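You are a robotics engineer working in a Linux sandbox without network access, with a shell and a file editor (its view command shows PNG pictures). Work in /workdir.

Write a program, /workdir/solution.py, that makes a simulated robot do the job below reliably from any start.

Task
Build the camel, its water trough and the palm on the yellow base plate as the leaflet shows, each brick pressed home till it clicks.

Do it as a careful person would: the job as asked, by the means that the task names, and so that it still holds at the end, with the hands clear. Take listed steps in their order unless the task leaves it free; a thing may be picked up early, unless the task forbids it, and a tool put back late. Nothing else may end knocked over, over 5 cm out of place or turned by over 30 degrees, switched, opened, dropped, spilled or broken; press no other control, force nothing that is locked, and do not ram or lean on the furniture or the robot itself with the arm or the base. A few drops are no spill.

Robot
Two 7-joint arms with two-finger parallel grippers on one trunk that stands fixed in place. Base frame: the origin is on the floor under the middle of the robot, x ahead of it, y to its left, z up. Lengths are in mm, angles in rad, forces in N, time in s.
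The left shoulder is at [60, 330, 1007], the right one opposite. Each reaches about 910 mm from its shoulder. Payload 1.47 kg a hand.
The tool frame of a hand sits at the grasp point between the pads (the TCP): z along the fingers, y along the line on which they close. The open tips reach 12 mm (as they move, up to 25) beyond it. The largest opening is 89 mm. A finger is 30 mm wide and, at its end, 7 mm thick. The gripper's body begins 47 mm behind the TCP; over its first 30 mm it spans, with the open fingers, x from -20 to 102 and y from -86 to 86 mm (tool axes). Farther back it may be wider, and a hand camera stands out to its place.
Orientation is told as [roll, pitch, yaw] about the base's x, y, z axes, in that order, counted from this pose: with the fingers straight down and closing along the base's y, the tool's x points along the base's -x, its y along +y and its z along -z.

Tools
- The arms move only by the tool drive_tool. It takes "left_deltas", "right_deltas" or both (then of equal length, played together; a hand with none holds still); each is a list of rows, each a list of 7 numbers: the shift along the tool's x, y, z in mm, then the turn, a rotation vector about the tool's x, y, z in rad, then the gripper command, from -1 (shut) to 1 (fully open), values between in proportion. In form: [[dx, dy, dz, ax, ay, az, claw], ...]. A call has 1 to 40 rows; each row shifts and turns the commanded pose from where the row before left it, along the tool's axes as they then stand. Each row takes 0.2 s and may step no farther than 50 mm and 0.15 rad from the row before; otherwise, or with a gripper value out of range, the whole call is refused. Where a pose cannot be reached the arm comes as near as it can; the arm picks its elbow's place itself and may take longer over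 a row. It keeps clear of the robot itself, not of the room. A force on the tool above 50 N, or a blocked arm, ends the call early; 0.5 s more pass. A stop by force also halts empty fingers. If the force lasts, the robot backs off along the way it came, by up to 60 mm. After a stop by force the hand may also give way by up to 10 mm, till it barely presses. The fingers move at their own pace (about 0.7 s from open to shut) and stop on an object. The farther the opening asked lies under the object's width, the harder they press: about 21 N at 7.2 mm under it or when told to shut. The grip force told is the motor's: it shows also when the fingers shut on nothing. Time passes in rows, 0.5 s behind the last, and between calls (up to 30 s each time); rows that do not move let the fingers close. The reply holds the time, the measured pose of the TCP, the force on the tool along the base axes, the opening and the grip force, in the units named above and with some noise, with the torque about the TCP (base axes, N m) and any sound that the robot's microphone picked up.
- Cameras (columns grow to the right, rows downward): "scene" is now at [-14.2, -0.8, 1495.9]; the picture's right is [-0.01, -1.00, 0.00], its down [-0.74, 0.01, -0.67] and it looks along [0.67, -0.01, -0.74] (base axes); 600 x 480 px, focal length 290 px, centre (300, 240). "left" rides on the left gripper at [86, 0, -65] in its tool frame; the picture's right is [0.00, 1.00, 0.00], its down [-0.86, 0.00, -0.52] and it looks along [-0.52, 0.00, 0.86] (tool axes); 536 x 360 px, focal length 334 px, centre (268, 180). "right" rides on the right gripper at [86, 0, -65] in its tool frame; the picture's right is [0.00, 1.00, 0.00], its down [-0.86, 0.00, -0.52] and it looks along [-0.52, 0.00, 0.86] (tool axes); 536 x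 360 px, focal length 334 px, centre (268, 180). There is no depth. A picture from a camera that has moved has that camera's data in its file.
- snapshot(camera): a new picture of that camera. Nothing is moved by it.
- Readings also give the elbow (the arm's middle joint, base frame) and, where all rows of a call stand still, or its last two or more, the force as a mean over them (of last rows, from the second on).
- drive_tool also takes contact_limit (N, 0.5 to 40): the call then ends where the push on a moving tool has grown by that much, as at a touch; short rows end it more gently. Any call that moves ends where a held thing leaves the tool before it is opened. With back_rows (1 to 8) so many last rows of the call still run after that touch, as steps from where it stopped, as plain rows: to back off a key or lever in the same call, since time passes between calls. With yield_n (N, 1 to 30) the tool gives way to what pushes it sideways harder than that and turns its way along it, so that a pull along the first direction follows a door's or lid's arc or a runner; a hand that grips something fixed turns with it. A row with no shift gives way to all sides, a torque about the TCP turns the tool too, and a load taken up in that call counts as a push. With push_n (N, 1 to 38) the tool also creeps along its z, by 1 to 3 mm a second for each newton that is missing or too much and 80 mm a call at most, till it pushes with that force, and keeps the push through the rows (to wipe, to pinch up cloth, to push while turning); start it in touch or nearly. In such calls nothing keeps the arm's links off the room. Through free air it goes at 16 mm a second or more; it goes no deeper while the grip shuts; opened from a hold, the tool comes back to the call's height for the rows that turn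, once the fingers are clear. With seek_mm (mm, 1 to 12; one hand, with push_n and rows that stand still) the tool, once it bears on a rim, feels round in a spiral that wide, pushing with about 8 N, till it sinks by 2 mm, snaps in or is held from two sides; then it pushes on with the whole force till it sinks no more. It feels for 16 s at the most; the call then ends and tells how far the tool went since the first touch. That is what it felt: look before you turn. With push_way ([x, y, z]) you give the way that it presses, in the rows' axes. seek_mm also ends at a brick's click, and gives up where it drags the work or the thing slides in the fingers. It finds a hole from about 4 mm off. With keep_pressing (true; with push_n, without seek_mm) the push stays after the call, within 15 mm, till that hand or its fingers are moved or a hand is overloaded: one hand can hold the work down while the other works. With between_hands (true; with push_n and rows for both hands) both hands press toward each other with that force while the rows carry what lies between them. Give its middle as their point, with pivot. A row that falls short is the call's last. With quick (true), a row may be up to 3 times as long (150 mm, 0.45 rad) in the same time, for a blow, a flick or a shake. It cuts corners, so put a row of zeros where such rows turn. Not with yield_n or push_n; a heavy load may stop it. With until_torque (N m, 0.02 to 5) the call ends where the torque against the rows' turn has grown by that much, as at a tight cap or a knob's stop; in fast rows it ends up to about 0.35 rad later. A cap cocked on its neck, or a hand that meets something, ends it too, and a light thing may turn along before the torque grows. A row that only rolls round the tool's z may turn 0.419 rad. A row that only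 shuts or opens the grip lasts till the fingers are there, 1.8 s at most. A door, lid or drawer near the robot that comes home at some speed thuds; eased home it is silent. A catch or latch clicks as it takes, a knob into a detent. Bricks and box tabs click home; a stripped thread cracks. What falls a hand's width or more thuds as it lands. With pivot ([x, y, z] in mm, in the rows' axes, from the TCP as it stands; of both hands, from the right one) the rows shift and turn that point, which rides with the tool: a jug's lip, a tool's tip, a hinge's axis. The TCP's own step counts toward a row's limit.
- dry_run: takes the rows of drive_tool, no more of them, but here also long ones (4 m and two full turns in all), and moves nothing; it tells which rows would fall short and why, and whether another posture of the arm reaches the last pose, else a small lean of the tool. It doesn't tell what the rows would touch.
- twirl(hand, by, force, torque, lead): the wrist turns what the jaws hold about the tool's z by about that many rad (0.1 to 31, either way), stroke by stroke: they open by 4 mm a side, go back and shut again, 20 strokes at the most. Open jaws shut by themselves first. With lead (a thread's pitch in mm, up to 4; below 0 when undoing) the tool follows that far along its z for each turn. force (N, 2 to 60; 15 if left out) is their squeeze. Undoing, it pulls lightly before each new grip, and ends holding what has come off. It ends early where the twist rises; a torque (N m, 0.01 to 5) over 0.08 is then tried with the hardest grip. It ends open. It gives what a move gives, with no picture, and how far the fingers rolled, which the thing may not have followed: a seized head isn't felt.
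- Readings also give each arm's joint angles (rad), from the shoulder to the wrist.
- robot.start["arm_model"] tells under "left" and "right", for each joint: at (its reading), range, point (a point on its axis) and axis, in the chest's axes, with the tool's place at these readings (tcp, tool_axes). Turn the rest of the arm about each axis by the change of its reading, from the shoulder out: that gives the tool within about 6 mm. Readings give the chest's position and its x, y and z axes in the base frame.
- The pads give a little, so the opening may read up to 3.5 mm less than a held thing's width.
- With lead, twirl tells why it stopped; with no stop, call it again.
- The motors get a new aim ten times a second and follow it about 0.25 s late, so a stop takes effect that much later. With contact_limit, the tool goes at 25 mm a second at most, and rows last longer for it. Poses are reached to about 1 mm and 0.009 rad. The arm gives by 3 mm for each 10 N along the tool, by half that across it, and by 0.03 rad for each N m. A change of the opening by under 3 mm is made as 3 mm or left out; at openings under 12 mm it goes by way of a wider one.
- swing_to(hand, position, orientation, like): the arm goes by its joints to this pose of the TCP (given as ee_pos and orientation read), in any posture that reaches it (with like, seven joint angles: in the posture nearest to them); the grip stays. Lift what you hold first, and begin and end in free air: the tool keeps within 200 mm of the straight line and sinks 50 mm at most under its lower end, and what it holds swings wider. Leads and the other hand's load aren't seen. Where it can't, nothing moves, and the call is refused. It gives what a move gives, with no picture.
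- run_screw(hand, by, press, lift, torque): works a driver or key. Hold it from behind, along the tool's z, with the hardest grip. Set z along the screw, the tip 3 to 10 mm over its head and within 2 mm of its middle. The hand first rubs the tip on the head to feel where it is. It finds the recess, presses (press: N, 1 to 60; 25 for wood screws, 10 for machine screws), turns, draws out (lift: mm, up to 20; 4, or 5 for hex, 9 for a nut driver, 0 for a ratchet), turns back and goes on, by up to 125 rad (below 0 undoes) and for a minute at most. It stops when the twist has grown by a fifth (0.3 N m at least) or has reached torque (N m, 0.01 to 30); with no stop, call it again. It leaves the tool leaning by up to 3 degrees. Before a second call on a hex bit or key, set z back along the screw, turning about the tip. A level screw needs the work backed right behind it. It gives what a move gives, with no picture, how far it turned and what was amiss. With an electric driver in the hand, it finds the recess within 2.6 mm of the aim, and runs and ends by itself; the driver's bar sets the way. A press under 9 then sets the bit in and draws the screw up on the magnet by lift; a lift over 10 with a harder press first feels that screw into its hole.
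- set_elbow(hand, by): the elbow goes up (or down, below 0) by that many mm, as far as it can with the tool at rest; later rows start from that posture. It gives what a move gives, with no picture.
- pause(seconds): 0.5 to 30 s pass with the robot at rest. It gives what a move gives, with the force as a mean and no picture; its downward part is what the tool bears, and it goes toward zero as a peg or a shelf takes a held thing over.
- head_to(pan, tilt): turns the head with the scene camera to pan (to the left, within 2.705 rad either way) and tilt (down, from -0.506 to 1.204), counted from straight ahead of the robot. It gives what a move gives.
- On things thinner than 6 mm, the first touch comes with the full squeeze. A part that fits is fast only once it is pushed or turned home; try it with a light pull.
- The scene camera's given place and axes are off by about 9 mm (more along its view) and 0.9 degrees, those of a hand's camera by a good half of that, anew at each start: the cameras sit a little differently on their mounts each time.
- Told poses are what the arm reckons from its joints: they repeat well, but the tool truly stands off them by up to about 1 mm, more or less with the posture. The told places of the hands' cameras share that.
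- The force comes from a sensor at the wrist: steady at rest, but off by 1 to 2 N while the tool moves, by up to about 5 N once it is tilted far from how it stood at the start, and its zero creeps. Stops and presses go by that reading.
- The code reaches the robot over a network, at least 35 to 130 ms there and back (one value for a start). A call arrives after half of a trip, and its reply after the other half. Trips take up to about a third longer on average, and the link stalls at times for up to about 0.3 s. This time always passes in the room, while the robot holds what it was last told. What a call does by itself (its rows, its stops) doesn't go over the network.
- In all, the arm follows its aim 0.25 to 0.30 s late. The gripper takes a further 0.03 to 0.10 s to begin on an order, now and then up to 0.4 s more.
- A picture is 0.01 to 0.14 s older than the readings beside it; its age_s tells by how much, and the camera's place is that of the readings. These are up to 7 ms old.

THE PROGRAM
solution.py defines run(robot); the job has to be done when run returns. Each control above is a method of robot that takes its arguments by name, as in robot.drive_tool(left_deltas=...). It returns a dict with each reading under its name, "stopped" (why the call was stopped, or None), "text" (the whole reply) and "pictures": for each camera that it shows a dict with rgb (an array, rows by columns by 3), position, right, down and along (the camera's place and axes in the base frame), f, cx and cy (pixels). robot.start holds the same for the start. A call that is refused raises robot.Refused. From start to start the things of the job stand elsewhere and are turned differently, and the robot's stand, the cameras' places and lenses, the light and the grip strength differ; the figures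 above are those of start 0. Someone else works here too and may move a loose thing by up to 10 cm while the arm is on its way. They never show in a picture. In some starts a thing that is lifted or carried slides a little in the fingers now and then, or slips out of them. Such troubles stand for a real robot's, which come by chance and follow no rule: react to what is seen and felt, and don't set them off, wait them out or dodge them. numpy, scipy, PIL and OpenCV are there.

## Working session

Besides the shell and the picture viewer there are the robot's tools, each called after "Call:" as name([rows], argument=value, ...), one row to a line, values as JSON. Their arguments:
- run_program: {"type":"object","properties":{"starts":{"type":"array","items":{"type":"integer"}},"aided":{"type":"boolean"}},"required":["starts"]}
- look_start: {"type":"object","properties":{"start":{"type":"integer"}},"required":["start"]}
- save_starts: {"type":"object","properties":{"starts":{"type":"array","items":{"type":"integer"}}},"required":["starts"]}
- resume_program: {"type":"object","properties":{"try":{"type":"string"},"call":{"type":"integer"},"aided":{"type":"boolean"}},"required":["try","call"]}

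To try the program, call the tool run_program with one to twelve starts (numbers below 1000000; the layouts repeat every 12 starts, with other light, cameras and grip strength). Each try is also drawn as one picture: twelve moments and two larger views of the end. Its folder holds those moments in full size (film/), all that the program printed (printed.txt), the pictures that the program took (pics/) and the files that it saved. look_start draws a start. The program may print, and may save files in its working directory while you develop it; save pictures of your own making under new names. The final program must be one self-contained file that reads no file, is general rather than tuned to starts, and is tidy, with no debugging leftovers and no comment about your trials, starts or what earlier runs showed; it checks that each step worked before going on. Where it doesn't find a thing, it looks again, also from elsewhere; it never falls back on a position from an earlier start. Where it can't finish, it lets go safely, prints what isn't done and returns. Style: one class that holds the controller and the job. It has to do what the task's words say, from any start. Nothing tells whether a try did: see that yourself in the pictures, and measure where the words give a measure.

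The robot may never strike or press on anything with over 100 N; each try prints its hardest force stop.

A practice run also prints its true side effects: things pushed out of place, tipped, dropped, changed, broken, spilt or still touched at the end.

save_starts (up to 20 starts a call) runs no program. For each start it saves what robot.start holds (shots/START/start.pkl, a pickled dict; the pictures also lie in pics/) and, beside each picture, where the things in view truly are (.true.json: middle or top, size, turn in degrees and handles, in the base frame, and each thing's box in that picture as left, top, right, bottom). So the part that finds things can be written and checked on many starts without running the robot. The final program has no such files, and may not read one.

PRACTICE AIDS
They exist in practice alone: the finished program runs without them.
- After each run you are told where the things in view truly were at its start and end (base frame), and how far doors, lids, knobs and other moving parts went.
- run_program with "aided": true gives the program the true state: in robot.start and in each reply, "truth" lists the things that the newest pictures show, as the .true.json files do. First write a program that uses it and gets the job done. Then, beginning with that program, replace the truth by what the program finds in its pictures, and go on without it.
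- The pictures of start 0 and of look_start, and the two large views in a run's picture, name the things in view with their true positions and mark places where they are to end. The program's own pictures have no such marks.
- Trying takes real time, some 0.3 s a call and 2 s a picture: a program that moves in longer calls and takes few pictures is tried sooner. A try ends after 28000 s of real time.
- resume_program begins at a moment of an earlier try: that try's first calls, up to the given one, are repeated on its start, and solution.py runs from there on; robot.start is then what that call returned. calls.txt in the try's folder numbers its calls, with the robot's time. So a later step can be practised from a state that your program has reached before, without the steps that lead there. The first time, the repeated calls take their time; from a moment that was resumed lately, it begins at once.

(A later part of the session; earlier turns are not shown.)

```bash
cd /workdir && sed -n 1,400p b_core.py
```

```text
def table_front(view, near):
    """The pose of the middle of the table's front edge (x away from the robot) and half its length."""
    x, y = np.meshgrid(np.arange(-450, 150, 4.0) + near[0, 3], np.arange(-900, 900, 4.0) + near[1, 3], indexing="ij")
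    top = SimpleNamespace(light=sample(view.light, project(view, np.dstack([x, y, np.full(x.shape, near[2, 3])]))))
    middle = np.hypot(x - near[0, 3], y - near[1, 3]) < 120
    light = balanced(top, middle)
    bare = grown(shrunk((light.min(2) > 0.6 * light.max(2)) & (light.max(2) > 0.3), 2), 2)
    labels = cv2.connectedComponents(bare.astype(np.uint8))[1]
    table = labels == np.bincount(labels[bare & middle]).argmax()
    x, y = x[table.argmax(0), 0][table.any(0)], y[0, table.any(0)]
    inner = abs(y - near[1, 3]) < 300
    line = least_squares(lambda p: x[inner] - np.polyval(p, y[inner]), (0, np.median(x[inner])), loss="cauchy").x
    edge = y[abs(x - np.polyval(line, y)) < 12]
    right, left = max(np.split(edge, np.flatnonzero(np.diff(edge) > 150) + 1), key=len)[[0, -1]]
    middle = (left + right) / 2
    return flat(np.polyval(line, middle), middle, near[2, 3], -np.arctan(line[0])), (left - right) / 2


# ---------------------------------------------------------------- the hand and the job

HANDS = ("right", "left")
DOWN = frame(turn=(np.pi, 0, 0))  # fingers down, camera towards +x
WIDE, NARROW = 88.7, 9.0  # openings
TABLE_GUESS = 740.0  # only where the search begins: the height is measured by touch
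PLATE, LEAFLET = [("plate", SAME)], [("leaflet", SAME)]
SPARE = 8.0  # how much wider than a brick the fingers open
BACK = flat(0, 0, -45)  # from a grip to the pose that looks at it
FACES = [frame(turn=(x * np.pi / 2, y * np.pi / 2, 0)) for x, y in ((0, 0), (2, 0), (1, 0), (-1, 0), (0, 1), (0, -1))]

# The leaflet's steps: colour, shape, middle along the plate (+ is the palm's end), level,
# quarter turns, and the place along the plate over which the brick is held and pressed.
STEPS = [SimpleNamespace(colour=colour, shape=shape, held_at=held_at,
                         place=flat(along, 0, PLATE_HEIGHT + level * HEIGHT, quarters * np.pi / 2))
         for colour, shape, along, level, quarters, held_at in (
             ("brown", "2x2", -80, 0, 0, -80), ("brown", "2x2", -16, 0, 0, -16), ("blue", "2x2", 48, 0, 0, 48),
             ("orange", "2x2", -80, 1, 0, -80), ("orange", "2x2", -16, 1, 0, -16),
             ("orange", "2x8", -32, 2, 0, -48),
             ("orange", "2x2 sloped", -80, 3, 2, -78), ("red", "2x2", -48, 3, 0, -47),
             ("orange", "2x2 sloped", -16, 3, 0, -15),
             ("white", "2x2", -48, 4, 0, -48), ("orange", "2x2", 16, 3, 0, 17),
             ("orange", "2x2", 16, 4, 0, 16), ("orange", "2x3 sloped", 24, 5, 0, 16),
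             ("brown", "2x2", 96, 0, 0, 96), ("brown", "2x2", 96, 1, 0, 96),
             ("brown", "2x2", 96, 2, 0, 96), ("brown", "2x2", 96, 3, 0, 96),
             ("green", "2x4", 96, 4, 1, 96), ("green", "2x4", 96, 5, 0, 96), ("green", "2x2", 96, 6, 0, 96))]
FINISHED = PLATE + [(step.shape, step.place) for step in STEPS]


def share_seen(view, shape, place):
    """The share of a part that is in the picture and not behind the fingers or what stands fixed."""
    points = apply(place, MODELS[shape].points)
    seen = (sample(view.free, project(view, points)) > 0) & (norm(points - view.camera[:3, 3], axis=1) < 520)
    for other, pose in view.fixed:
        seen &= ~behind_hull(apply(inv(pose), points), apply(inv(pose), view.camera[:3, 3]), MODELS[other].bounds)
    return seen.mean()


def covered(view, parts):
    """The pixels of the parts, with a margin."""
    mask = np.zeros(view.free.shape, bool)
    for part in parts:
        mask |= silhouette(view, *part)
    return grown(mask, 2 * view.scale)


def note_colour(view, brick):
    """Glare pales a brick, so its colour is taken from the picture that shows it purest."""
    light = view.shares[shrunk(silhouette(view, brick.shape, brick.place), 2) & view.seen]
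    purity = purity_of(light)
    if len(light) > 30 and purity.mean() > brick.purity:
        brick.colour = str(colours_of(np.median(light[purity >= np.percentile(purity, 60)], 0)))
        brick.purity = purity.mean()


def doubt(brick):
    """Lets the next good picture decide anew about a brick's colour, shape and place."""
    brick.purity, brick.distance = -1.0, np.inf


def tool(position, heading, lean=(0, 0)):
    """A hand's pose from the way its camera stands out and its lean (a level rotation vector)."""
    return frame(position, (*lean, 0)) @ flat(0, 0, 0, heading) @ DOWN


def tip(opening):
    """How far the fingertips reach beyond the grasp point."""
    return np.interp(opening, (0, 16, 32, 48, 64, 82.8, WIDE), (24.5, 25.1, 24.9, 23.3, 20.2, 14.7, 12.4))


def finger_points(opening, side):
    end = tip(opening)
    return np.array([(x, side * (opening / 2 + y), z)
                     for z, thick in ((end, 7.5), (end - 10, 9.5), (end - 20, 12), (end - 30, 19), (-47, 42))
                     for y in (0, thick) for x in np.linspace(-15, 15, 7)])


def hand_points(opening):
    """Points on the outside of the fingers, gripper, camera and wrist, in the tool's frame."""
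    wide = max(opening / 2 + 42, 60)
    body = product((-20, 20), np.linspace(-wide, wide, 9), (-47, -77))
    camera = product(np.linspace(40, 102, 4), (-22, 0, 22), (-47, -90))
    wrist = [(r * np.cos(angle), 58 * np.sin(angle), z) for angle in np.arange(12) * np.pi / 6
             for r, z in ((40, -80), (42, -115), (45, -150), (55, -190), (58, -230), (58, -270))]
    return np.vstack([finger_points(opening, 1), finger_points(opening, -1), *body, *camera, *wrist])


def width_in(hold, shape):
    """The width between the pads of a part that has this pose in the tool's frame."""
    return np.ptp(apply(hold, MODELS[shape].outer)[:, 1])


def gap(points, shape, place):
    """The least distance from the points to a part; the leaflet gets a margin."""
    bounds = MODELS[shape].bounds
    distance = (apply(inv(place), points) @ bounds[:, :3].T - bounds[:, 3]).max(1).min()
    return distance - (8 if shape == "leaflet" else 0)


def body_points(shape, place):
    model = MODELS[shape]
    return apply(place, np.vstack([model.outer, model.corners.mean(0), model.points[model.kinds == EDGE][::3]]))


@cache
def pressing_poses(number):
    """The tool's poses on the plate that can press home the brick of a step."""
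    step, poses = STEPS[number], []
    for heading in (0, 180) if "sloped" in step.shape else (0, 180, 90, -90):
        for height in (29, 33):
            pose = flat(step.held_at, 0, step.place[2, 3] + height, np.radians(heading)) @ DOWN
            width = width_in(inv(pose) @ step.place, step.shape)
            points = apply(pose, hand_points(min(width + SPARE, WIDE)))
            if width < 70 and min(gap(points, *part) for part in FINISHED[:number + 1]) > 2.5:
                poses.append(pose)
                break
    return poses


def on_studs(step, pose, shift=0):
    """From a pressing pose the one in which the fingers, held together, rest on the brick's studs."""
    return flat(step.held_at + shift, 0, step.place[2, 3] + HEIGHT + STUD_HEIGHT + tip(NARROW), yaw_of(pose)) @ DOWN


def moving_grips(shape, place):
    """Ways to take a brick just to move it, however it lies; the plainest come first.

    Each is the tool's pose on the brick, and the brick's pose in the tool's frame once the pads have closed.
    """
    grips, up = [], place[2, :3]
    for closing in np.vstack([np.eye(3), -np.eye(3)]):
        by_lip, by_studs = closing[0] != 0 and "sloped" in shape, closing[2] != 0
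        if abs(closing @ up) > 0.72 or by_studs and "sloped" in shape:
            continue
        along, base = np.cross(closing, up) / norm(np.cross(closing, up)), np.eye(4)
        base[:3, :3] = np.c_[along, closing, np.cross(along, closing)]
        points = apply(inv(base), MODELS[shape].outer)
        length, width, height = np.ptp(points, axis=0)
        base = base @ flat(*(points.min(0) + (length / 2, width / 2, 0)))
        for roll, pitch, high, shift in product((0, 8, -8), (0, 10, -10, 20, -20, 30, -30), (0, 8.5), (0, -40, 40)):
            if width > 70 or by_lip and (roll or high) or shift and length < 120:
                continue
            floor = 1.2 if by_lip and up[2] > 0.7 else max(height - 19.4 - 1.5 * bool(pitch or roll), 2.5) + high
            poses = []
            for lean in (roll, 0):
                pose = frame(turn=(0, -np.radians(pitch), 0)) @ frame(turn=(np.radians(lean), 0, 0)) @ DOWN
                fingers = np.vstack([finger_points(width + abs(lean), side) for side in (1, -1)])
                x, y, _ = apply(pose, (-8 * np.sign(pitch), 0, tip(width) - 6))
                poses.append(base @ flat(shift - x, -y, floor - apply(pose, fingers)[:, 2].min()) @ pose)
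            cost = abs(pitch) + 5 * (abs(roll) + high) + 25 * (by_lip or by_studs) + abs(shift) / 3
            grips.append((cost + 100 * abs(closing @ up), poses[0], inv(poses[1])))
    return [grip[1:] for grip in sorted(grips, key=lambda grip: grip[0])]


def resting_face(place):
    """Which of FACES is nearest to lying on the ground."""
    return int(np.argmax([(place @ face)[2, 2] for face in FACES]))


def settled(shape, place, table):
    """The pose of a brick that has sunk onto its lowest face."""
    face = FACES[resting_face(place)]
    place = flat(*place[:3, 3], yaw_of(place @ face)) @ inv(face)
    return raised(place, table - apply(place, MODELS[shape].outer)[:, 2].min())


def setting_down(hold, shape):
    """The pose over level ground in which to let go of a held brick: as upright as the hand allows, leaning to +x."""
    studs = hold[:3, 2]
    way = studs[:2] + (0.2 * (studs[2] > 0.7), 1e-9)
    hand, body = hand_points(width_in(hold, shape) + SPARE), apply(hold, MODELS[shape].outer)
    for lean in np.minimum(np.radians(range(60, -1, -5)), np.arccos(np.clip(-studs[2], -1, 1))):
        up = np.r_[way / norm(way) * np.sin(lean), -np.cos(lean)]
        lowest = min((hand @ up - np.where(hand[:, 2] > 0, 1, 8)).min(), (body @ up).min())
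        if lowest > (body @ up).min() - 4:
            break
    across = np.cross(up, studs + 1e-3 * hold[:3, 0])
    level = frame(hold[:3, 3] + up * (lowest - hold[:3, 3] @ up))
    level[:3, :3] = np.c_[np.cross(across, up) / norm(across), across / norm(across), up]
    return inv(level) @ hold


def name(brick):
    return f"{brick.colour} {brick.shape} brick"


class CamelBuilder:
    """Finds the plate and the bricks, brings the plate within reach of both hands and builds on it."""

    def __init__(self, robot):
        self.robot, self.reading = robot, robot.start
        self.aim = {hand: self.pose(hand) for hand in HANDS}  # the commanded poses
        self.opening = dict.fromkeys(HANDS, WIDE)
        self.mount = dict.fromkeys(HANDS, SAME)  # true camera poses in the told ones
        axes = np.array(robot.start["chest axes"])
        self.shoulder = {hand: robot.start["chest position"] + robot.start["arm_model"][hand]["point"][0] @ axes
                         for hand in HANDS}
        self.active = None  # the hand that is out over the table
        self.held = None  # what it holds: a part, with its pose in the tool's frame as "hold"
        self.table, self.front, self.half_width = TABLE_GUESS, None, None
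        self.plate = self.site = self.leaflet = None
        self.built = list(PLATE)  # shapes and their places on the plate
        self.joints = 0  # clicks heard, less pops
        self.loose = []  # bricks not built in: colour, shape, place, and whether they have fallen
        self.searches = Counter()  # how often each kind of brick was looked for in vain
        self.headings = [90, -90, 0, 45, -45]  # taken in turn, so that a new search sees from elsewhere

    # ------------------------------------------------------------ readings and rows

    def pose(self, hand):
        pose = frame(self.reading[hand + "_ee_pos"],
                     Rotation.from_euler("xyz", self.reading[hand + "_orientation"]).as_rotvec())
        return pose @ frame(turn=(0, np.pi, 0))

    def force(self, hand):
        return np.array(self.reading[hand + "_force"], float)

    def grips(self, hand, width):
        return abs(self.reading[hand + "_width"] + 1 - width) < 4

    def call(self, control, **arguments):
        """Uses a control of the robot, and counts the joints that click home or pop loose."""
        self.reading = {**self.reading, "heard": "", **getattr(self.robot, control)(**arguments)}
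        self.joints += self.reading["heard"].count("click") - self.reading["heard"].count("pop")
        return self.reading

    def check_hold(self):
        if self.held is not None and not self.grips(self.active, width_in(self.held.hold, self.held.shape)):
            raise InterruptedError(f"the {name(self.held)} has slipped out of the {self.active} hand")

    def drive(self, hand, poses, opening=None, **options):
        """Plays one commanded pose a row; gives the reason if the call was stopped."""
        if opening is not None:
            self.opening[hand] = opening
        claw = float(np.clip(2 * self.opening[hand] / WIDE - 1, -1, 1))
        for first in range(0, len(poses), 40):
            chain = [self.aim[hand]] + poses[first:first + 40]
            steps = [inv(here) @ there for here, there in zip(chain, chain[1:])]
            rows = [[*step[:3, 3].tolist(), *turn_of(step).tolist(), claw] for step in steps]
            stopped = self.call("drive_tool", **{hand + "_deltas": rows}, **options)["stopped"]
            self.aim[hand] = self.pose(hand) if stopped else chain[-1]
            self.check_hold()
            if stopped:
                return stopped
        return None

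    def set_opening(self, hand, opening):
        self.drive(hand, [self.aim[hand]] * 2, opening)

    def bearing(self, hand, pose):
        x, y, _ = pose[:3, 3] - self.shoulder[hand]
        return np.arctan2(y, x)

    def split(self, hand, pose, roll=0.0):
        """Position, heading and lean of a pose; of all like headings the one nearest to the wrist's roll."""
        axis = np.cross(-UP, pose[:3, 2])
        lean = axis[:2] * np.arctan2(norm(axis), -pose[2, 2]) / max(norm(axis), 1e-9)
        near = self.bearing(hand, pose) + roll
        return np.r_[pose[:3, 3], near + wrapped(yaw_of(frame(turn=(*-lean, 0)) @ pose) - near), lean]

    def here(self, hand):
        roll = self.reading[hand + "_joint angles"][6]
        return self.split(hand, self.aim[hand], roll if hand == "left" else -roll)

    @staticmethod
    def leg(start, end, step=45.0):
        """Poses on the straight way between two split poses, the end included."""
        way = end - start
        count = int(max(norm(way[:3]) / step, (abs(way[3]) + norm(way[4:])) / 0.14)) + 1
        return [tool(v[:3], v[3], v[4:]) for v in np.linspace(start, end, count + 1)[1:]]

    def catch_up(self, hand, slack):
        """Where a pose wasn't reached, the robot counts on from where the hand is."""
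        miss = inv(self.aim[hand]) @ self.pose(hand)
        if norm(miss[:3, 3]) > slack or norm(turn_of(miss)) > slack / 120:
            self.aim[hand] = self.pose(hand)

    def move(self, hand, goal, opening=None, step=45.0, **options):
        """A straight move that ends unloaded; gives the reason if it was stopped."""
        start = self.here(hand)
        end = self.split(hand, goal, start[3] - self.bearing(hand, goal))
        stopped = self.drive(hand, self.leg(start, end, step), opening, **options)
        self.catch_up(hand, 4)
        return stopped

    def withdraw(self, hand, height, opening=None):
        goal = raised(self.pose(hand), height)
        for _ in range(3):
            if not self.move(hand, goal, opening, step=15):
                break

    # ------------------------------------------------------------ reach and room

    def reaches(self, hand, pose, spare=0):
        """Whether the arm reaches the pose without its wrist rolling to the stop."""
        wrist = pose[:3, 3] - 247 * pose[:3, 2] - self.shoulder[hand]
        along = wrist @ pose[:3, 2]
        roll = self.split(hand, pose)[3] - self.bearing(hand, pose)
        return np.hypot(along, norm(wrist - along * pose[:3, 2]) - 76) < 644 - spare and abs(roll) < np.pi - 0.45

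    def model_parts(self):
        return [(shape, self.plate @ place) for shape, place in self.built]

    def screens(self, but=None):
        return [(brick.shape, brick.place) for brick in self.loose if brick is not but]

    def carried(self):
        return [(self.held.shape, self.pose(self.active) @ self.held.hold)] if self.held else []

    def room(self, points, but=None, model=True):
        """The least distance from the points to the things on the table."""
        parts = self.screens(but) + [("leaflet", self.leaflet)] * (self.leaflet is not None)
        if model and self.plate is not None:
            parts += self.model_parts()
        low = points[points[:, 2] < max(self.table + 60, points[:, 2].min() + 1)]
        return min([gap(low if place[2, 3] < self.table + 8 and shape != "leaflet" else points,
                        shape, place) for shape, place in parts], default=np.inf)

    def on_table(self, points, margin):
        local = apply(inv(self.front), points)
        return (local[..., 0] > margin) & (local[..., 0] < 430) & (abs(local[..., 1]) < self.half_width - margin)

    def outline(self, hand, opening=None):
        """Points on the hand and on what it holds, in the tool's frame."""
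        if self.held is None or hand != self.active:
            return hand_points(self.reading[hand + "_width"] if opening is None else opening)
        hold, shape = self.held.hold, self.held.shape
        return np.vstack([hand_points(width_in(hold, shape)), body_points(shape, hold)])

    def route(self, hand, goal, opening):
        """The lowest way to the goal that keeps clear of everything: up, across and down."""
        start, end = self.here(hand), self.split(hand, goal)
        points = np.vstack([self.outline(hand), self.outline(hand, opening)])
        for back, lift in product((0, 70, 140), range(0, 220, 15)):
            first, last = start.copy(), end.copy()
            first[2], last[2] = np.maximum((start[2], end[2]), min(start[2], end[2]) + lift)
            corners = [start, first, last, end]
            if back:
                corners[2:2] = [first - (back, 0, 0, 0, 0, 0), last - (back, 0, 0, 0, 0, 0)]
            across = [pose for one, other in zip(corners[1:-2], corners[2:-1]) for pose in self.leg(one, other, 14)]
            swept = np.vstack([apply(pose, points) for pose in across])
            if min(self.room(swept), swept[:, 2].min() - self.table) > 10:
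                legs = [self.leg(one, other) for one, other in zip(corners, corners[1:]) if norm(other - one) > 1e-6]
                return [pose for leg in legs for pose in leg + leg[-1:]] or [goal]
        return None

    def approach(self, hand, goal, opening=None):
        """Follows the route to the goal; true once there, None if there is no route."""
        for _ in range(3):
            poses = self.route(hand, goal, opening)
            if poses is None:
                return None
            stopped = self.drive(hand, poses, opening)
            self.catch_up(hand, 4)
            miss = inv(goal) @ self.pose(hand)
            if not stopped and norm(miss[:3, 3]) < 6 and norm(turn_of(miss)) < 0.04:
                return True
        return False

    def travel(self, hand, goal, opening=None):
        """Takes the hand to the goal, with the other one out of the way; true once it is there."""
        if self.active is not None and (self.active != hand or self.reading[hand + "_joint angles"][5] < 0):
            self.park(self.active)
        self.active = hand
        there = self.approach(hand, goal, opening)
        if there is False and self.park(hand) is not None:
            self.active = hand
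            there = self.approach(hand, goal, opening)
        return bool(there)

    def park(self, hand):
        """Takes the hand up and to its side, and sets the arm right if its elbow or wrist has wandered."""
        side = np.sign(self.shoulder[hand][1])
        goal = tool(self.shoulder[hand] + (500, side * 170, -15), -np.pi / 2)
        self.active = hand
        there = self.approach(hand, goal)
        joints = self.reading[hand + "_joint angles"]
        awkward = joints[1] < 0.1 or abs(joints[2]) > 0.6 or joints[5] < 0
        if awkward and there is not None and apart(goal, self.pose(hand)) < 100:
            angles = Rotation.from_matrix((goal @ frame(turn=(0, np.pi, 0)))[:3, :3]).as_euler("xyz")
```

```bash
cd /workdir && sed -n 401,800p b_core.py
```

```text
            with suppress(self.robot.Refused):
                self.call("swing_to", hand=hand, position=goal[:3, 3].tolist(), orientation=angles.tolist(),
                          like=[-0.3, 0.4, 0, 1.4, 0, 1.3, -1.5 * side])
                self.aim[hand] = goal
                self.catch_up(hand, 4)
        if self.held is None:
            self.active = None
        return there

    # ------------------------------------------------------------ seeing

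    def look(self, hand):
        """A picture from the hand, once it has come to rest."""
        self.call("pause", seconds=0.5)
        self.catch_up(hand, 1.5)
        view = make_view(self.call("snapshot", camera=hand)["pictures"][hand], self.mount[hand])
        self.check_hold()
        view.tool, view.marked = self.pose(hand), None
        for side in (1, -1):
            finger = apply(view.tool, finger_points(self.reading[hand + "_width"], side))
            view.free[grown(shadow(view, finger), 2)] = 0
        return view

    def overview(self, hand, spot, distance, headings=(-90, 90, 0, -45, 45, -135, 135, 180)):
        """Looks at a spot on the table from about that far, from the first side that the hand can get to."""
        for heading, pitch in product(np.radians(headings), np.radians((0, 15, -15))):
            pose = flat(*spot[:2], self.table, heading) @ frame(turn=(0, -pitch, 0)) @ DOWN
            aside = 0.4 * distance if self.held and self.held.shape == "2x8" else 0
            pose = pose @ flat(0.42 * distance - 86, aside, 65 - 0.91 * distance)
            opening = None if self.held else WIDE
            if self.reaches(hand, pose) and self.room(apply(pose, hand_points(WIDE))) > 15:
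                if self.travel(hand, pose, opening):
                    return self.look(hand)
        return None

    def scan_scene(self):
        """The scene picture with a first guess of the plate in it."""
        for pan, tilt in ((0, 0.82), (0, 0.65), (0.4, 0.82), (-0.4, 0.82)):
            self.call("head_to", pan=pan, tilt=tilt)
            view = make_view(self.call("snapshot", camera="scene")["pictures"]["scene"])
            spots = ground_map(view, self.table)
            region = (abs(spots[..., 0] - 750) < 250) & (abs(spots[..., 1]) < 500)
            for patch in patches(view, grown(yellow(balanced(view, region)) & region, 1), self.table + 8, 5000):
                if 190 < patch.length < 260:
                    return view, raised(facing(patch.pose, (0, -1)), -8)
        raise RuntimeError("the yellow base plate can't be seen")

    def fit_model(self, view, screens=()):
        """Fits the plate with what is built on it near its known pose; true if it is there."""
        screens = self.screens() + self.carried() + list(screens)
        start = flat(*self.plate[:2, 3], self.table, yaw_of(self.plate))
        pose = search(view, self.built, turned(start, (0, -1.5, 1.5)), 6, screens, coarse=2)
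        pose = refine(view, self.built, pose, (3, 3, 1, 0.002, 0.002, 0.03), screens)
        scores = [quality(view, self.built, other, screens) for other in stud_steps(pose)]
        if scores[0] < max(0.45, max(scores) - 0.04):
            return False
        self.plate = pose
        return True

    def fit_hold(self, view):
        """Fits how the held brick sits between the pads, where it may have slid; true if it is seen there."""
        pads = view.tool @ frame((0, 0, 15), (np.pi / 2, 0, 0))
        parts = [(self.held.shape, inv(pads) @ view.tool @ self.held.hold)]
        fits = [refine(view, parts, pads, (1, 0.3, 0.3, 0.005, 0.005, 0.01))]
        fits.append(search(view, parts, turned(pads, range(-30, 31, 3)), 14, coarse=2))
        fits[1] = refine(view, parts, fits[1], (3, 3, 0.3, 0.005, 0.005, 0.05))
        scores = [quality(view, parts, pose) for pose in fits]
        slid = int(scores[1] > scores[0] + 0.015)
        if scores[slid] > 0.4:
            self.held.hold = inv(view.tool) @ fits[slid] @ parts[0][1]
        return scores[slid] > 0.4

    def spot_model(self, view, heights=(0,)):
        """Finds the plate anywhere in a picture by its colour; true if it is there."""
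        spots = ground_map(view, self.table)
        usable = (view.free > 0) & self.on_table(spots, 0) & ~silhouette(view, "leaflet", self.leaflet)
        if not usable.any():
            return False
        fits, screens = [], self.carried()
        for patch in patches(view, grown(yellow(balanced(view, usable)) & usable, 3), self.table + 8, 2000)[:2]:
            for height in heights:
                starts = turned(raised(facing(patch.pose, self.plate[:2, 0]), height - 8), range(-6, 7, 2))
                pose = search(view, self.built, starts, 24, screens, coarse=2)
                pose = refine(view, self.built, pose, (3, 3, 3, 0, 0, 0.03), screens)
                pose = count_studs(view, self.built, pose, screens)
                pose = refine(view, self.built, pose, (3, 3, 3, 0, 0, 0.03), screens)
                fits.append((quality(view, self.built, pose, screens), pose))
        score, pose = max(fits, key=lambda fit: fit[0], default=(0, None))
        if score > 0.42:
            self.plate = pose
        return score > 0.42

    def find_model(self, hand):
        """Looks for the plate around its last known place."""
        for shift, headings in (((0, 0), (180, 0, -90, 90)), ((0, -110), (-90, 0)), ((0, 110), (90, 0))):
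            view = self.overview(hand, self.plate[:2, 3] + shift, 380, headings)
            if view is not None and self.spot_model(view):
                return view
        raise RuntimeError("the base plate is lost")

    def calibrate(self, hand):
        """Finds how the hand's camera really sits, from views of the plate on all sides."""
        for _ in range(3):
            view = self.overview(hand, self.plate[:2, 3], 340, (-90, 90, 0) if hand == "right" else (90, -90, 0))
            if view is not None and self.spot_model(view, (0, -12, 12)):
                views = self.views_round(hand, view)
                if len(views) >= 4 and self.solve_mount(hand, views) < 0.8:
                    return views
            self.mount[hand] = SAME
            self.park(hand)
            self.plate = self.scan_scene()[1]
        raise RuntimeError(f"the {hand} camera can't be calibrated on the plate")

    def views_round(self, hand, first):
        """The first view and views of the plate from four sides, each with the plate's pose as its camera sees it."""
        views = []
        bearing = self.bearing(hand, self.plate)
        outward = np.array([np.cos(bearing), np.sin(bearing), 0])
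        centre = self.plate[:3, 3] - 55 * outward + 95 * UP
        for roll in (None, *np.radians((-135, -45, 45, 135)) * (1 if hand == "right" else -1)):
            if roll is not None:
                poses = (tool(centre, bearing + roll, np.cross(outward, UP)[:2] * lean) for lean in (0, 0.2, 0.35, 0.5))
                if not any(self.reaches(hand, pose, 5) and self.travel(hand, pose) for pose in poses):
                    continue
            view = first if roll is None else self.look(hand)
            pose = search(view, PLATE, turned(self.plate, (-1, 0, 1)), 14, coarse=2)
            for _ in range(2):
                pose = count_studs(view, PLATE, refine(view, PLATE, pose, (4, 4, 4, 0.02, 0.02, 0.02)))
            if quality(view, PLATE, pose) > 0.45:
                view.plate, view.told = inv(view.camera) @ pose, view.camera @ inv(self.mount[hand])
                views.append(view)
                self.solve_mount(hand, views)
        return views

    def solve_mount(self, hand, views):
        """Fits the camera's mount and the plate's pose to the views; gives the mean error left."""
        corners, start = MODELS["plate"].corners, flat(*self.plate[:2, 3], self.table, yaw_of(self.plate))

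        def errors(v):
            plate, mount = start @ flat(v[6], v[7], 0, v[8]), frame(v[:3], v[3:6])
            misses = [(apply(view.told @ mount @ view.plate, corners) - apply(plate, corners)).ravel()
                      * (150 / norm(view.plate[:3, 3])) for view in views]
            return np.concatenate(misses + [v[:3] * 0.1, v[3:6] * 100])

        fit = least_squares(errors, np.zeros(9))
        self.mount[hand], self.plate = frame(fit.x[:3], fit.x[3:6]), start @ flat(fit.x[6], fit.x[7], 0, fit.x[8])
        for view in views:
            view.camera = view.told @ self.mount[hand]
        return abs(fit.fun).mean()

    def feel_table(self, hand, views):
        """Measures the table's height by touching a spot near the plate, which a look then shows to be bare."""
        view, shifts = views[0], sorted(product(range(-180, 1, 20), range(-180, 181, 20)), key=norm)
        for _ in range(3):
            self.read_table(view)
            touches = (tool((*self.plate[:2, 3] + shift, self.table + tip(NARROW)), -np.pi / 2) for shift in shifts)
            touch = next((pose for pose in touches if self.on_table(pose[:3, 3], 30) and self.reaches(hand, pose, 20)
                          and self.room(apply(pose, hand_points(NARROW))) > 25), None)
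            if touch is None or not self.travel(hand, raised(touch, 40), NARROW):
                break
            touched = self.move(hand, raised(touch, -25), step=2.5, contact_limit=3)
            error = self.pose(hand)[2, 3] - touch[2, 3]
            self.withdraw(hand, 60)
            view = self.look(hand)
            spots = project(view, apply(touch, list(product(range(-16, 17, 4), range(-12, 13, 4), [tip(NARROW)]))))
            if touched and coloured(sample(balanced(view, view.free > 0), spots)).mean() < 0.05:
                self.table += error
                self.solve_mount(hand, views)
                self.loose = []
                self.read_table(views[0])
                return
            view = self.find_model(hand)
        raise RuntimeError("the table's height can't be felt")

    def explore(self):
        """Finds the table, the plate and the leaflet, and calibrates both hands' cameras."""
        for hand in HANDS:
            self.park(hand)
        scene, self.plate = self.scan_scene()
        guess = self.plate
        self.front, self.half_width = table_front(scene, guess)
        self.leaflet = locate(scene, LEAFLET, turned(flat(guess[0, 3] + 180, guess[1, 3], self.table),
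                                                     range(-33, 34, 3)), 220, coarse=2)[0]
        views = self.calibrate("right")
        shift = flat(*(self.plate - guess)[:2, 3], 0)
        self.front, self.leaflet = shift @ self.front, shift @ self.leaflet
        self.feel_table("right", views)
        self.front[2, 3] = self.leaflet[2, 3] = self.table
        view = self.overview("right", self.leaflet[:2, 3] - (70, 0), 400, (180, 135, -90))
        if view is not None:
            pose, score = locate(view, LEAFLET, turned(self.leaflet, np.arange(-6, 6.1, 0.75)), 35, coarse=2)
            self.leaflet = pose if score > 0.45 else self.leaflet
            self.read_table(view)
        self.survey("right")
        self.calibrate("left")
        self.survey("left")

    def survey(self, hand, headings=None):
        """Looks over the hand's side of the table; gives the views."""
        side, views = np.sign(self.shoulder[hand][1]), []
        for y in (130, 280, 430):
            view = self.overview(hand, apply(self.front, (165, side * y, 0)), 370,
                                 headings or (side * 90, -side * 90, 0))
            if view is not None:
                self.read_table(view)
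                views.append(view)
        return views

    def read_table(self, view):
        """Brings the list of loose bricks up to date from a hand's picture; finds those that stand on the table."""
        view.scale = view.f / norm(ground(view, view.centre, self.table) - view.camera[:3, 3])
        spots = ground_map(view, self.table)
        ranges = norm(spots - view.camera[:3, 3], axis=2)
        view.fixed = self.model_parts() + self.carried() + [("leaflet", self.leaflet)]
        view.seen = (view.free > 0) & (ranges < 520) & ~covered(view, view.fixed)
        unknown = view.seen & self.on_table(spots, 8)
        if unknown.sum() < 2000:
            return
        view.shares = balanced(view, unknown)
        self.loose = [brick for brick in self.loose if self.follow(view, brick)]
        marked = coloured(view.shares) | (norm(view.field, axis=2) > 0.5)
        view.marked = marked = shrunk(grown(marked & unknown, 4 * view.scale), 4 * view.scale)
        for _ in range(30):
            marked = marked & ~covered(view, self.screens())
            depth = inwardness(marked) * ranges / view.f
            pixel = np.unravel_index(depth.argmax(), depth.shape)
            if depth[pixel] < 8.5:
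                break
            spot = ground(view, pixel[::-1], self.table + 12)
            self.identify(view, flat(*spot[:2], self.table))
            marked &= norm(spots - spots[pixel], axis=2) > 12

    def near(self, brick):
        """The parts that may hide some of a brick."""
        parts = self.screens(brick) + self.model_parts()
        return [part for part in parts if 20 < apart(part[1], brick.place) < 150] + self.carried()

    def follow(self, view, brick):
        """Fits a known brick anew where the picture shows it well; false if it has gone."""
        if not brick.fallen and gap(brick.place[None, :3, 3] + 3 * UP, "plate", self.plate) < 0:
            return False
        if share_seen(view, brick.shape, brick.place) < 0.8:
            return True
        distance, colour = norm(view.camera[:3, 3] - brick.place[:3, 3]), brick.colour
        pose = flat(*brick.place[:2, 3], self.table)
        parts = [(brick.shape, inv(pose) @ brick.place)]
        pose, score = locate(view, parts, turned(pose, (0, -3, 3)), 4, self.near(brick))
        if score < 0.4:
            return score > 0.15 if brick.fallen else score > 0.25 and distance > 1.2 * brick.distance
        if distance < 1.2 * brick.distance:
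            brick.place = pose @ parts[0][1]
        if brick.fallen:
            return True
        note_colour(view, brick)
        if distance < 0.9 * brick.distance or brick.colour != colour:
            self.choose_shape(view, brick)
        return distance > 1.1 * brick.distance or not lacks_studs(view, brick.shape, brick.place, self.near(brick))

    def choose_shape(self, view, brick):
        """Of the bricks of its colour that could stand there, takes the one with most edges in the picture."""
        fits, screens = [], self.near(brick)
        for shape in sorted({step.shape for step in STEPS if step.colour == brick.colour}):
            half, parts = MODELS[shape].half, [(shape, SAME)]
            starts = turned(brick.place, range(0, 360 // len(symmetries(shape)), 90))
            pose, score = locate(view, parts, starts, half[0] - 3, screens, 2)
            if (abs(apply(inv(pose), brick.place[:3, 3])[:2]) < half).all():
                fits.append((score, len(agreement(view, parts, pose, screens)), shape, pose))
        if not fits:
            return False
        level = 0.62 * max(fit[0] for fit in fits)
        score, _, shape, pose = max(fits, key=lambda fit: (fit[0] - level) * fit[1])
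        if score < 0.45 or share_seen(view, shape, pose) < 0.9 or lacks_studs(view, shape, pose, screens):
            return False
        brick.shape, brick.place, brick.distance = shape, pose, norm(view.camera[:3, 3] - pose[:3, 3])
        return True

    def identify(self, view, spot):
        """Lists the brick that stands at a spot, if one does."""
        brick = SimpleNamespace(shape="2x2", place=spot, colour=None, purity=-1.0, fallen=False)
        brick.place = locate(view, [("2x2", SAME)], turned(spot, range(0, 90, 6)), 14, self.near(brick), 2)[0]
        note_colour(view, brick)
        if self.choose_shape(view, brick):
            points = apply(brick.place, MODELS[brick.shape].points)
            if all(gap(points, *part) > -4 for part in self.screens()):
                self.loose.append(brick)

    # ------------------------------------------------------------ missing bricks

    def needed(self):
        return Counter(map(name, STEPS[len(self.built) - 1:]))

    def lacks(self, wanted):
        """Whether fewer bricks of that kind are known than are still needed."""
        return name(wanted) in self.needed() - Counter(map(name, self.loose))

    def strays(self, view, colour):
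        """How many mm deep each pixel lies in a patch that no known part accounts for; the right colour adds to it."""
        parts = self.model_parts() + self.screens()
        colours = ["yellow"] + [brick.colour for brick in STEPS[:len(self.built) - 1] + self.loose]
        known, alike = covered(view, parts), (colours_of(view.shares) == colour) & (view.free > 0)
        if colour in ("orange", "brown"):
            alike &= hue(view.shares) < 0.345
        alike = shrunk(grown(alike & (view.marked | known), 2 * view.scale), 2 * view.scale)
        alike &= ~covered(view, [part for part, own in zip(parts, colours) if own == colour])
        return sum(weight * np.minimum(inwardness(mask) / view.scale, 7)
                   for weight, mask in ((1, alike), (0.4, view.marked & ~known)))

    def seek(self, wanted, spot):
        """Looks at a spot from three sides for a brick that may lie in any way, on anything; true once it is listed."""
        if self.searches[name(wanted)] >= 12:
            raise RuntimeError(f"the {name(wanted)} can't be found")
        hand, views = self.nearest_hands(flat(*spot[:2], self.table))[0], []
        for heading in self.headings[:3]:
            view = self.overview(hand, spot, 290, np.add(heading, (0, 45, -45, 180)))
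            if view is not None:
                self.fit_model(view)
                self.read_table(view)
                if not self.lacks(wanted):
                    return True
                views += [view] * (view.marked is not None)
        found = len(views) > 1 and self.fit_stray(views, wanted, spot)
        self.searches[name(wanted)] += not found
        return found

    def fit_stray(self, views, wanted, spot):
        """Finds where the views' stray patches meet in space and fits the brick there; true if it is listed."""
        grid = np.mgrid[-160:161:4, -160:161:4, 8:170:4].reshape(3, 81, -1).transpose(1, 2, 0)
        grid = grid + (*spot[:2], self.table)
        maps = [np.pad(self.strays(view, wanted.colour)[1:-1, 1:-1], 1) for view in views]
        depths = np.array([sample(depth, project(view, grid)).ravel() for view, depth in zip(views, maps)])
        grid = grid.reshape(-1, 3)
        scores = depths.sum(0) - 0.01 * (grid[:, 2] - self.table)
        for _ in range(1 if wanted.shape == "2x8" else 3):
            if scores.max() < 5:
                break
            near = norm(grid - grid[scores.argmax()], axis=1) < 2 * MODELS[wanted.shape].half[0]
            core = near & (scores > 0.85 * scores.max())
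            middle = grid[core].mean(0)
            screens = [part for part in self.model_parts() + self.screens() if gap(middle[None], *part) < 60]
            order = np.argsort(-depths[:, core].mean(1))
            place, score = lying_pose([views[i] for i in order], wanted.shape, middle, self.table, screens)
            filled = np.concatenate([depth[silhouette(view, wanted.shape, place)] for view, depth in zip(views, maps)])
            if score > 0.33 and score + 0.3 * np.mean(filled > 0) > 0.58 and self.room(
                    body_points(wanted.shape, place)) > -7:
                self.loose.append(SimpleNamespace(colour=wanted.colour, shape=wanted.shape, place=place,
                                                  purity=1.0, distance=290, fallen=True))
                return True
            scores[near] = 0
        return False

    def stray_spots(self, views, wanted):
        """The places of the four stray patches that are most like the brick."""
        found, spots = [], []
        for view in views:
            if view is not None and view.marked is not None:
                depth = self.strays(view, wanted.colour)
                pixel = np.unravel_index(depth.argmax(), depth.shape)
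                found.append((depth[pixel], ground(view, pixel[::-1], self.table + 12)))
        for depth, spot in sorted(found, key=lambda patch: -patch[0]):
            if depth > 2.7 and all(norm(spot - other) > 60 for other in spots):
                spots.append(spot)
        return spots[:4]

    def hunt(self, wanted, spots=()):
        """Looks for a missing brick at the spots, all over the table, at kinds listed too often and on the model."""
        with suppress(RuntimeError):
            self.find_model(self.active or "right")
        if any(self.seek(wanted, spot) for spot in spots):
            return
        self.headings.append(self.headings.pop(0))
        self.loose, views = [brick for brick in self.loose if not brick.fallen], []
        for brick in self.loose:
            doubt(brick)
        for hand in self.nearest_hands(self.pose(self.active or "right")):
            if self.lacks(wanted):
                views += self.survey(hand, self.headings)
        surplus = Counter(map(name, self.loose)) - self.needed()
        for brick in sorted(self.loose, key=lambda brick: brick.place[1, 3]):
            if self.lacks(wanted) and name(brick) in surplus:
                doubt(brick)
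                views.append(self.overview(self.nearest_hands(brick.place)[0], brick.place[:3, 3], 230))
                if views[-1] is not None:
                    self.read_table(views[-1])
        for spot in self.stray_spots(views, wanted) + [self.plate[:3, 3]]:
            if self.lacks(wanted):
                self.seek(wanted, spot)
```

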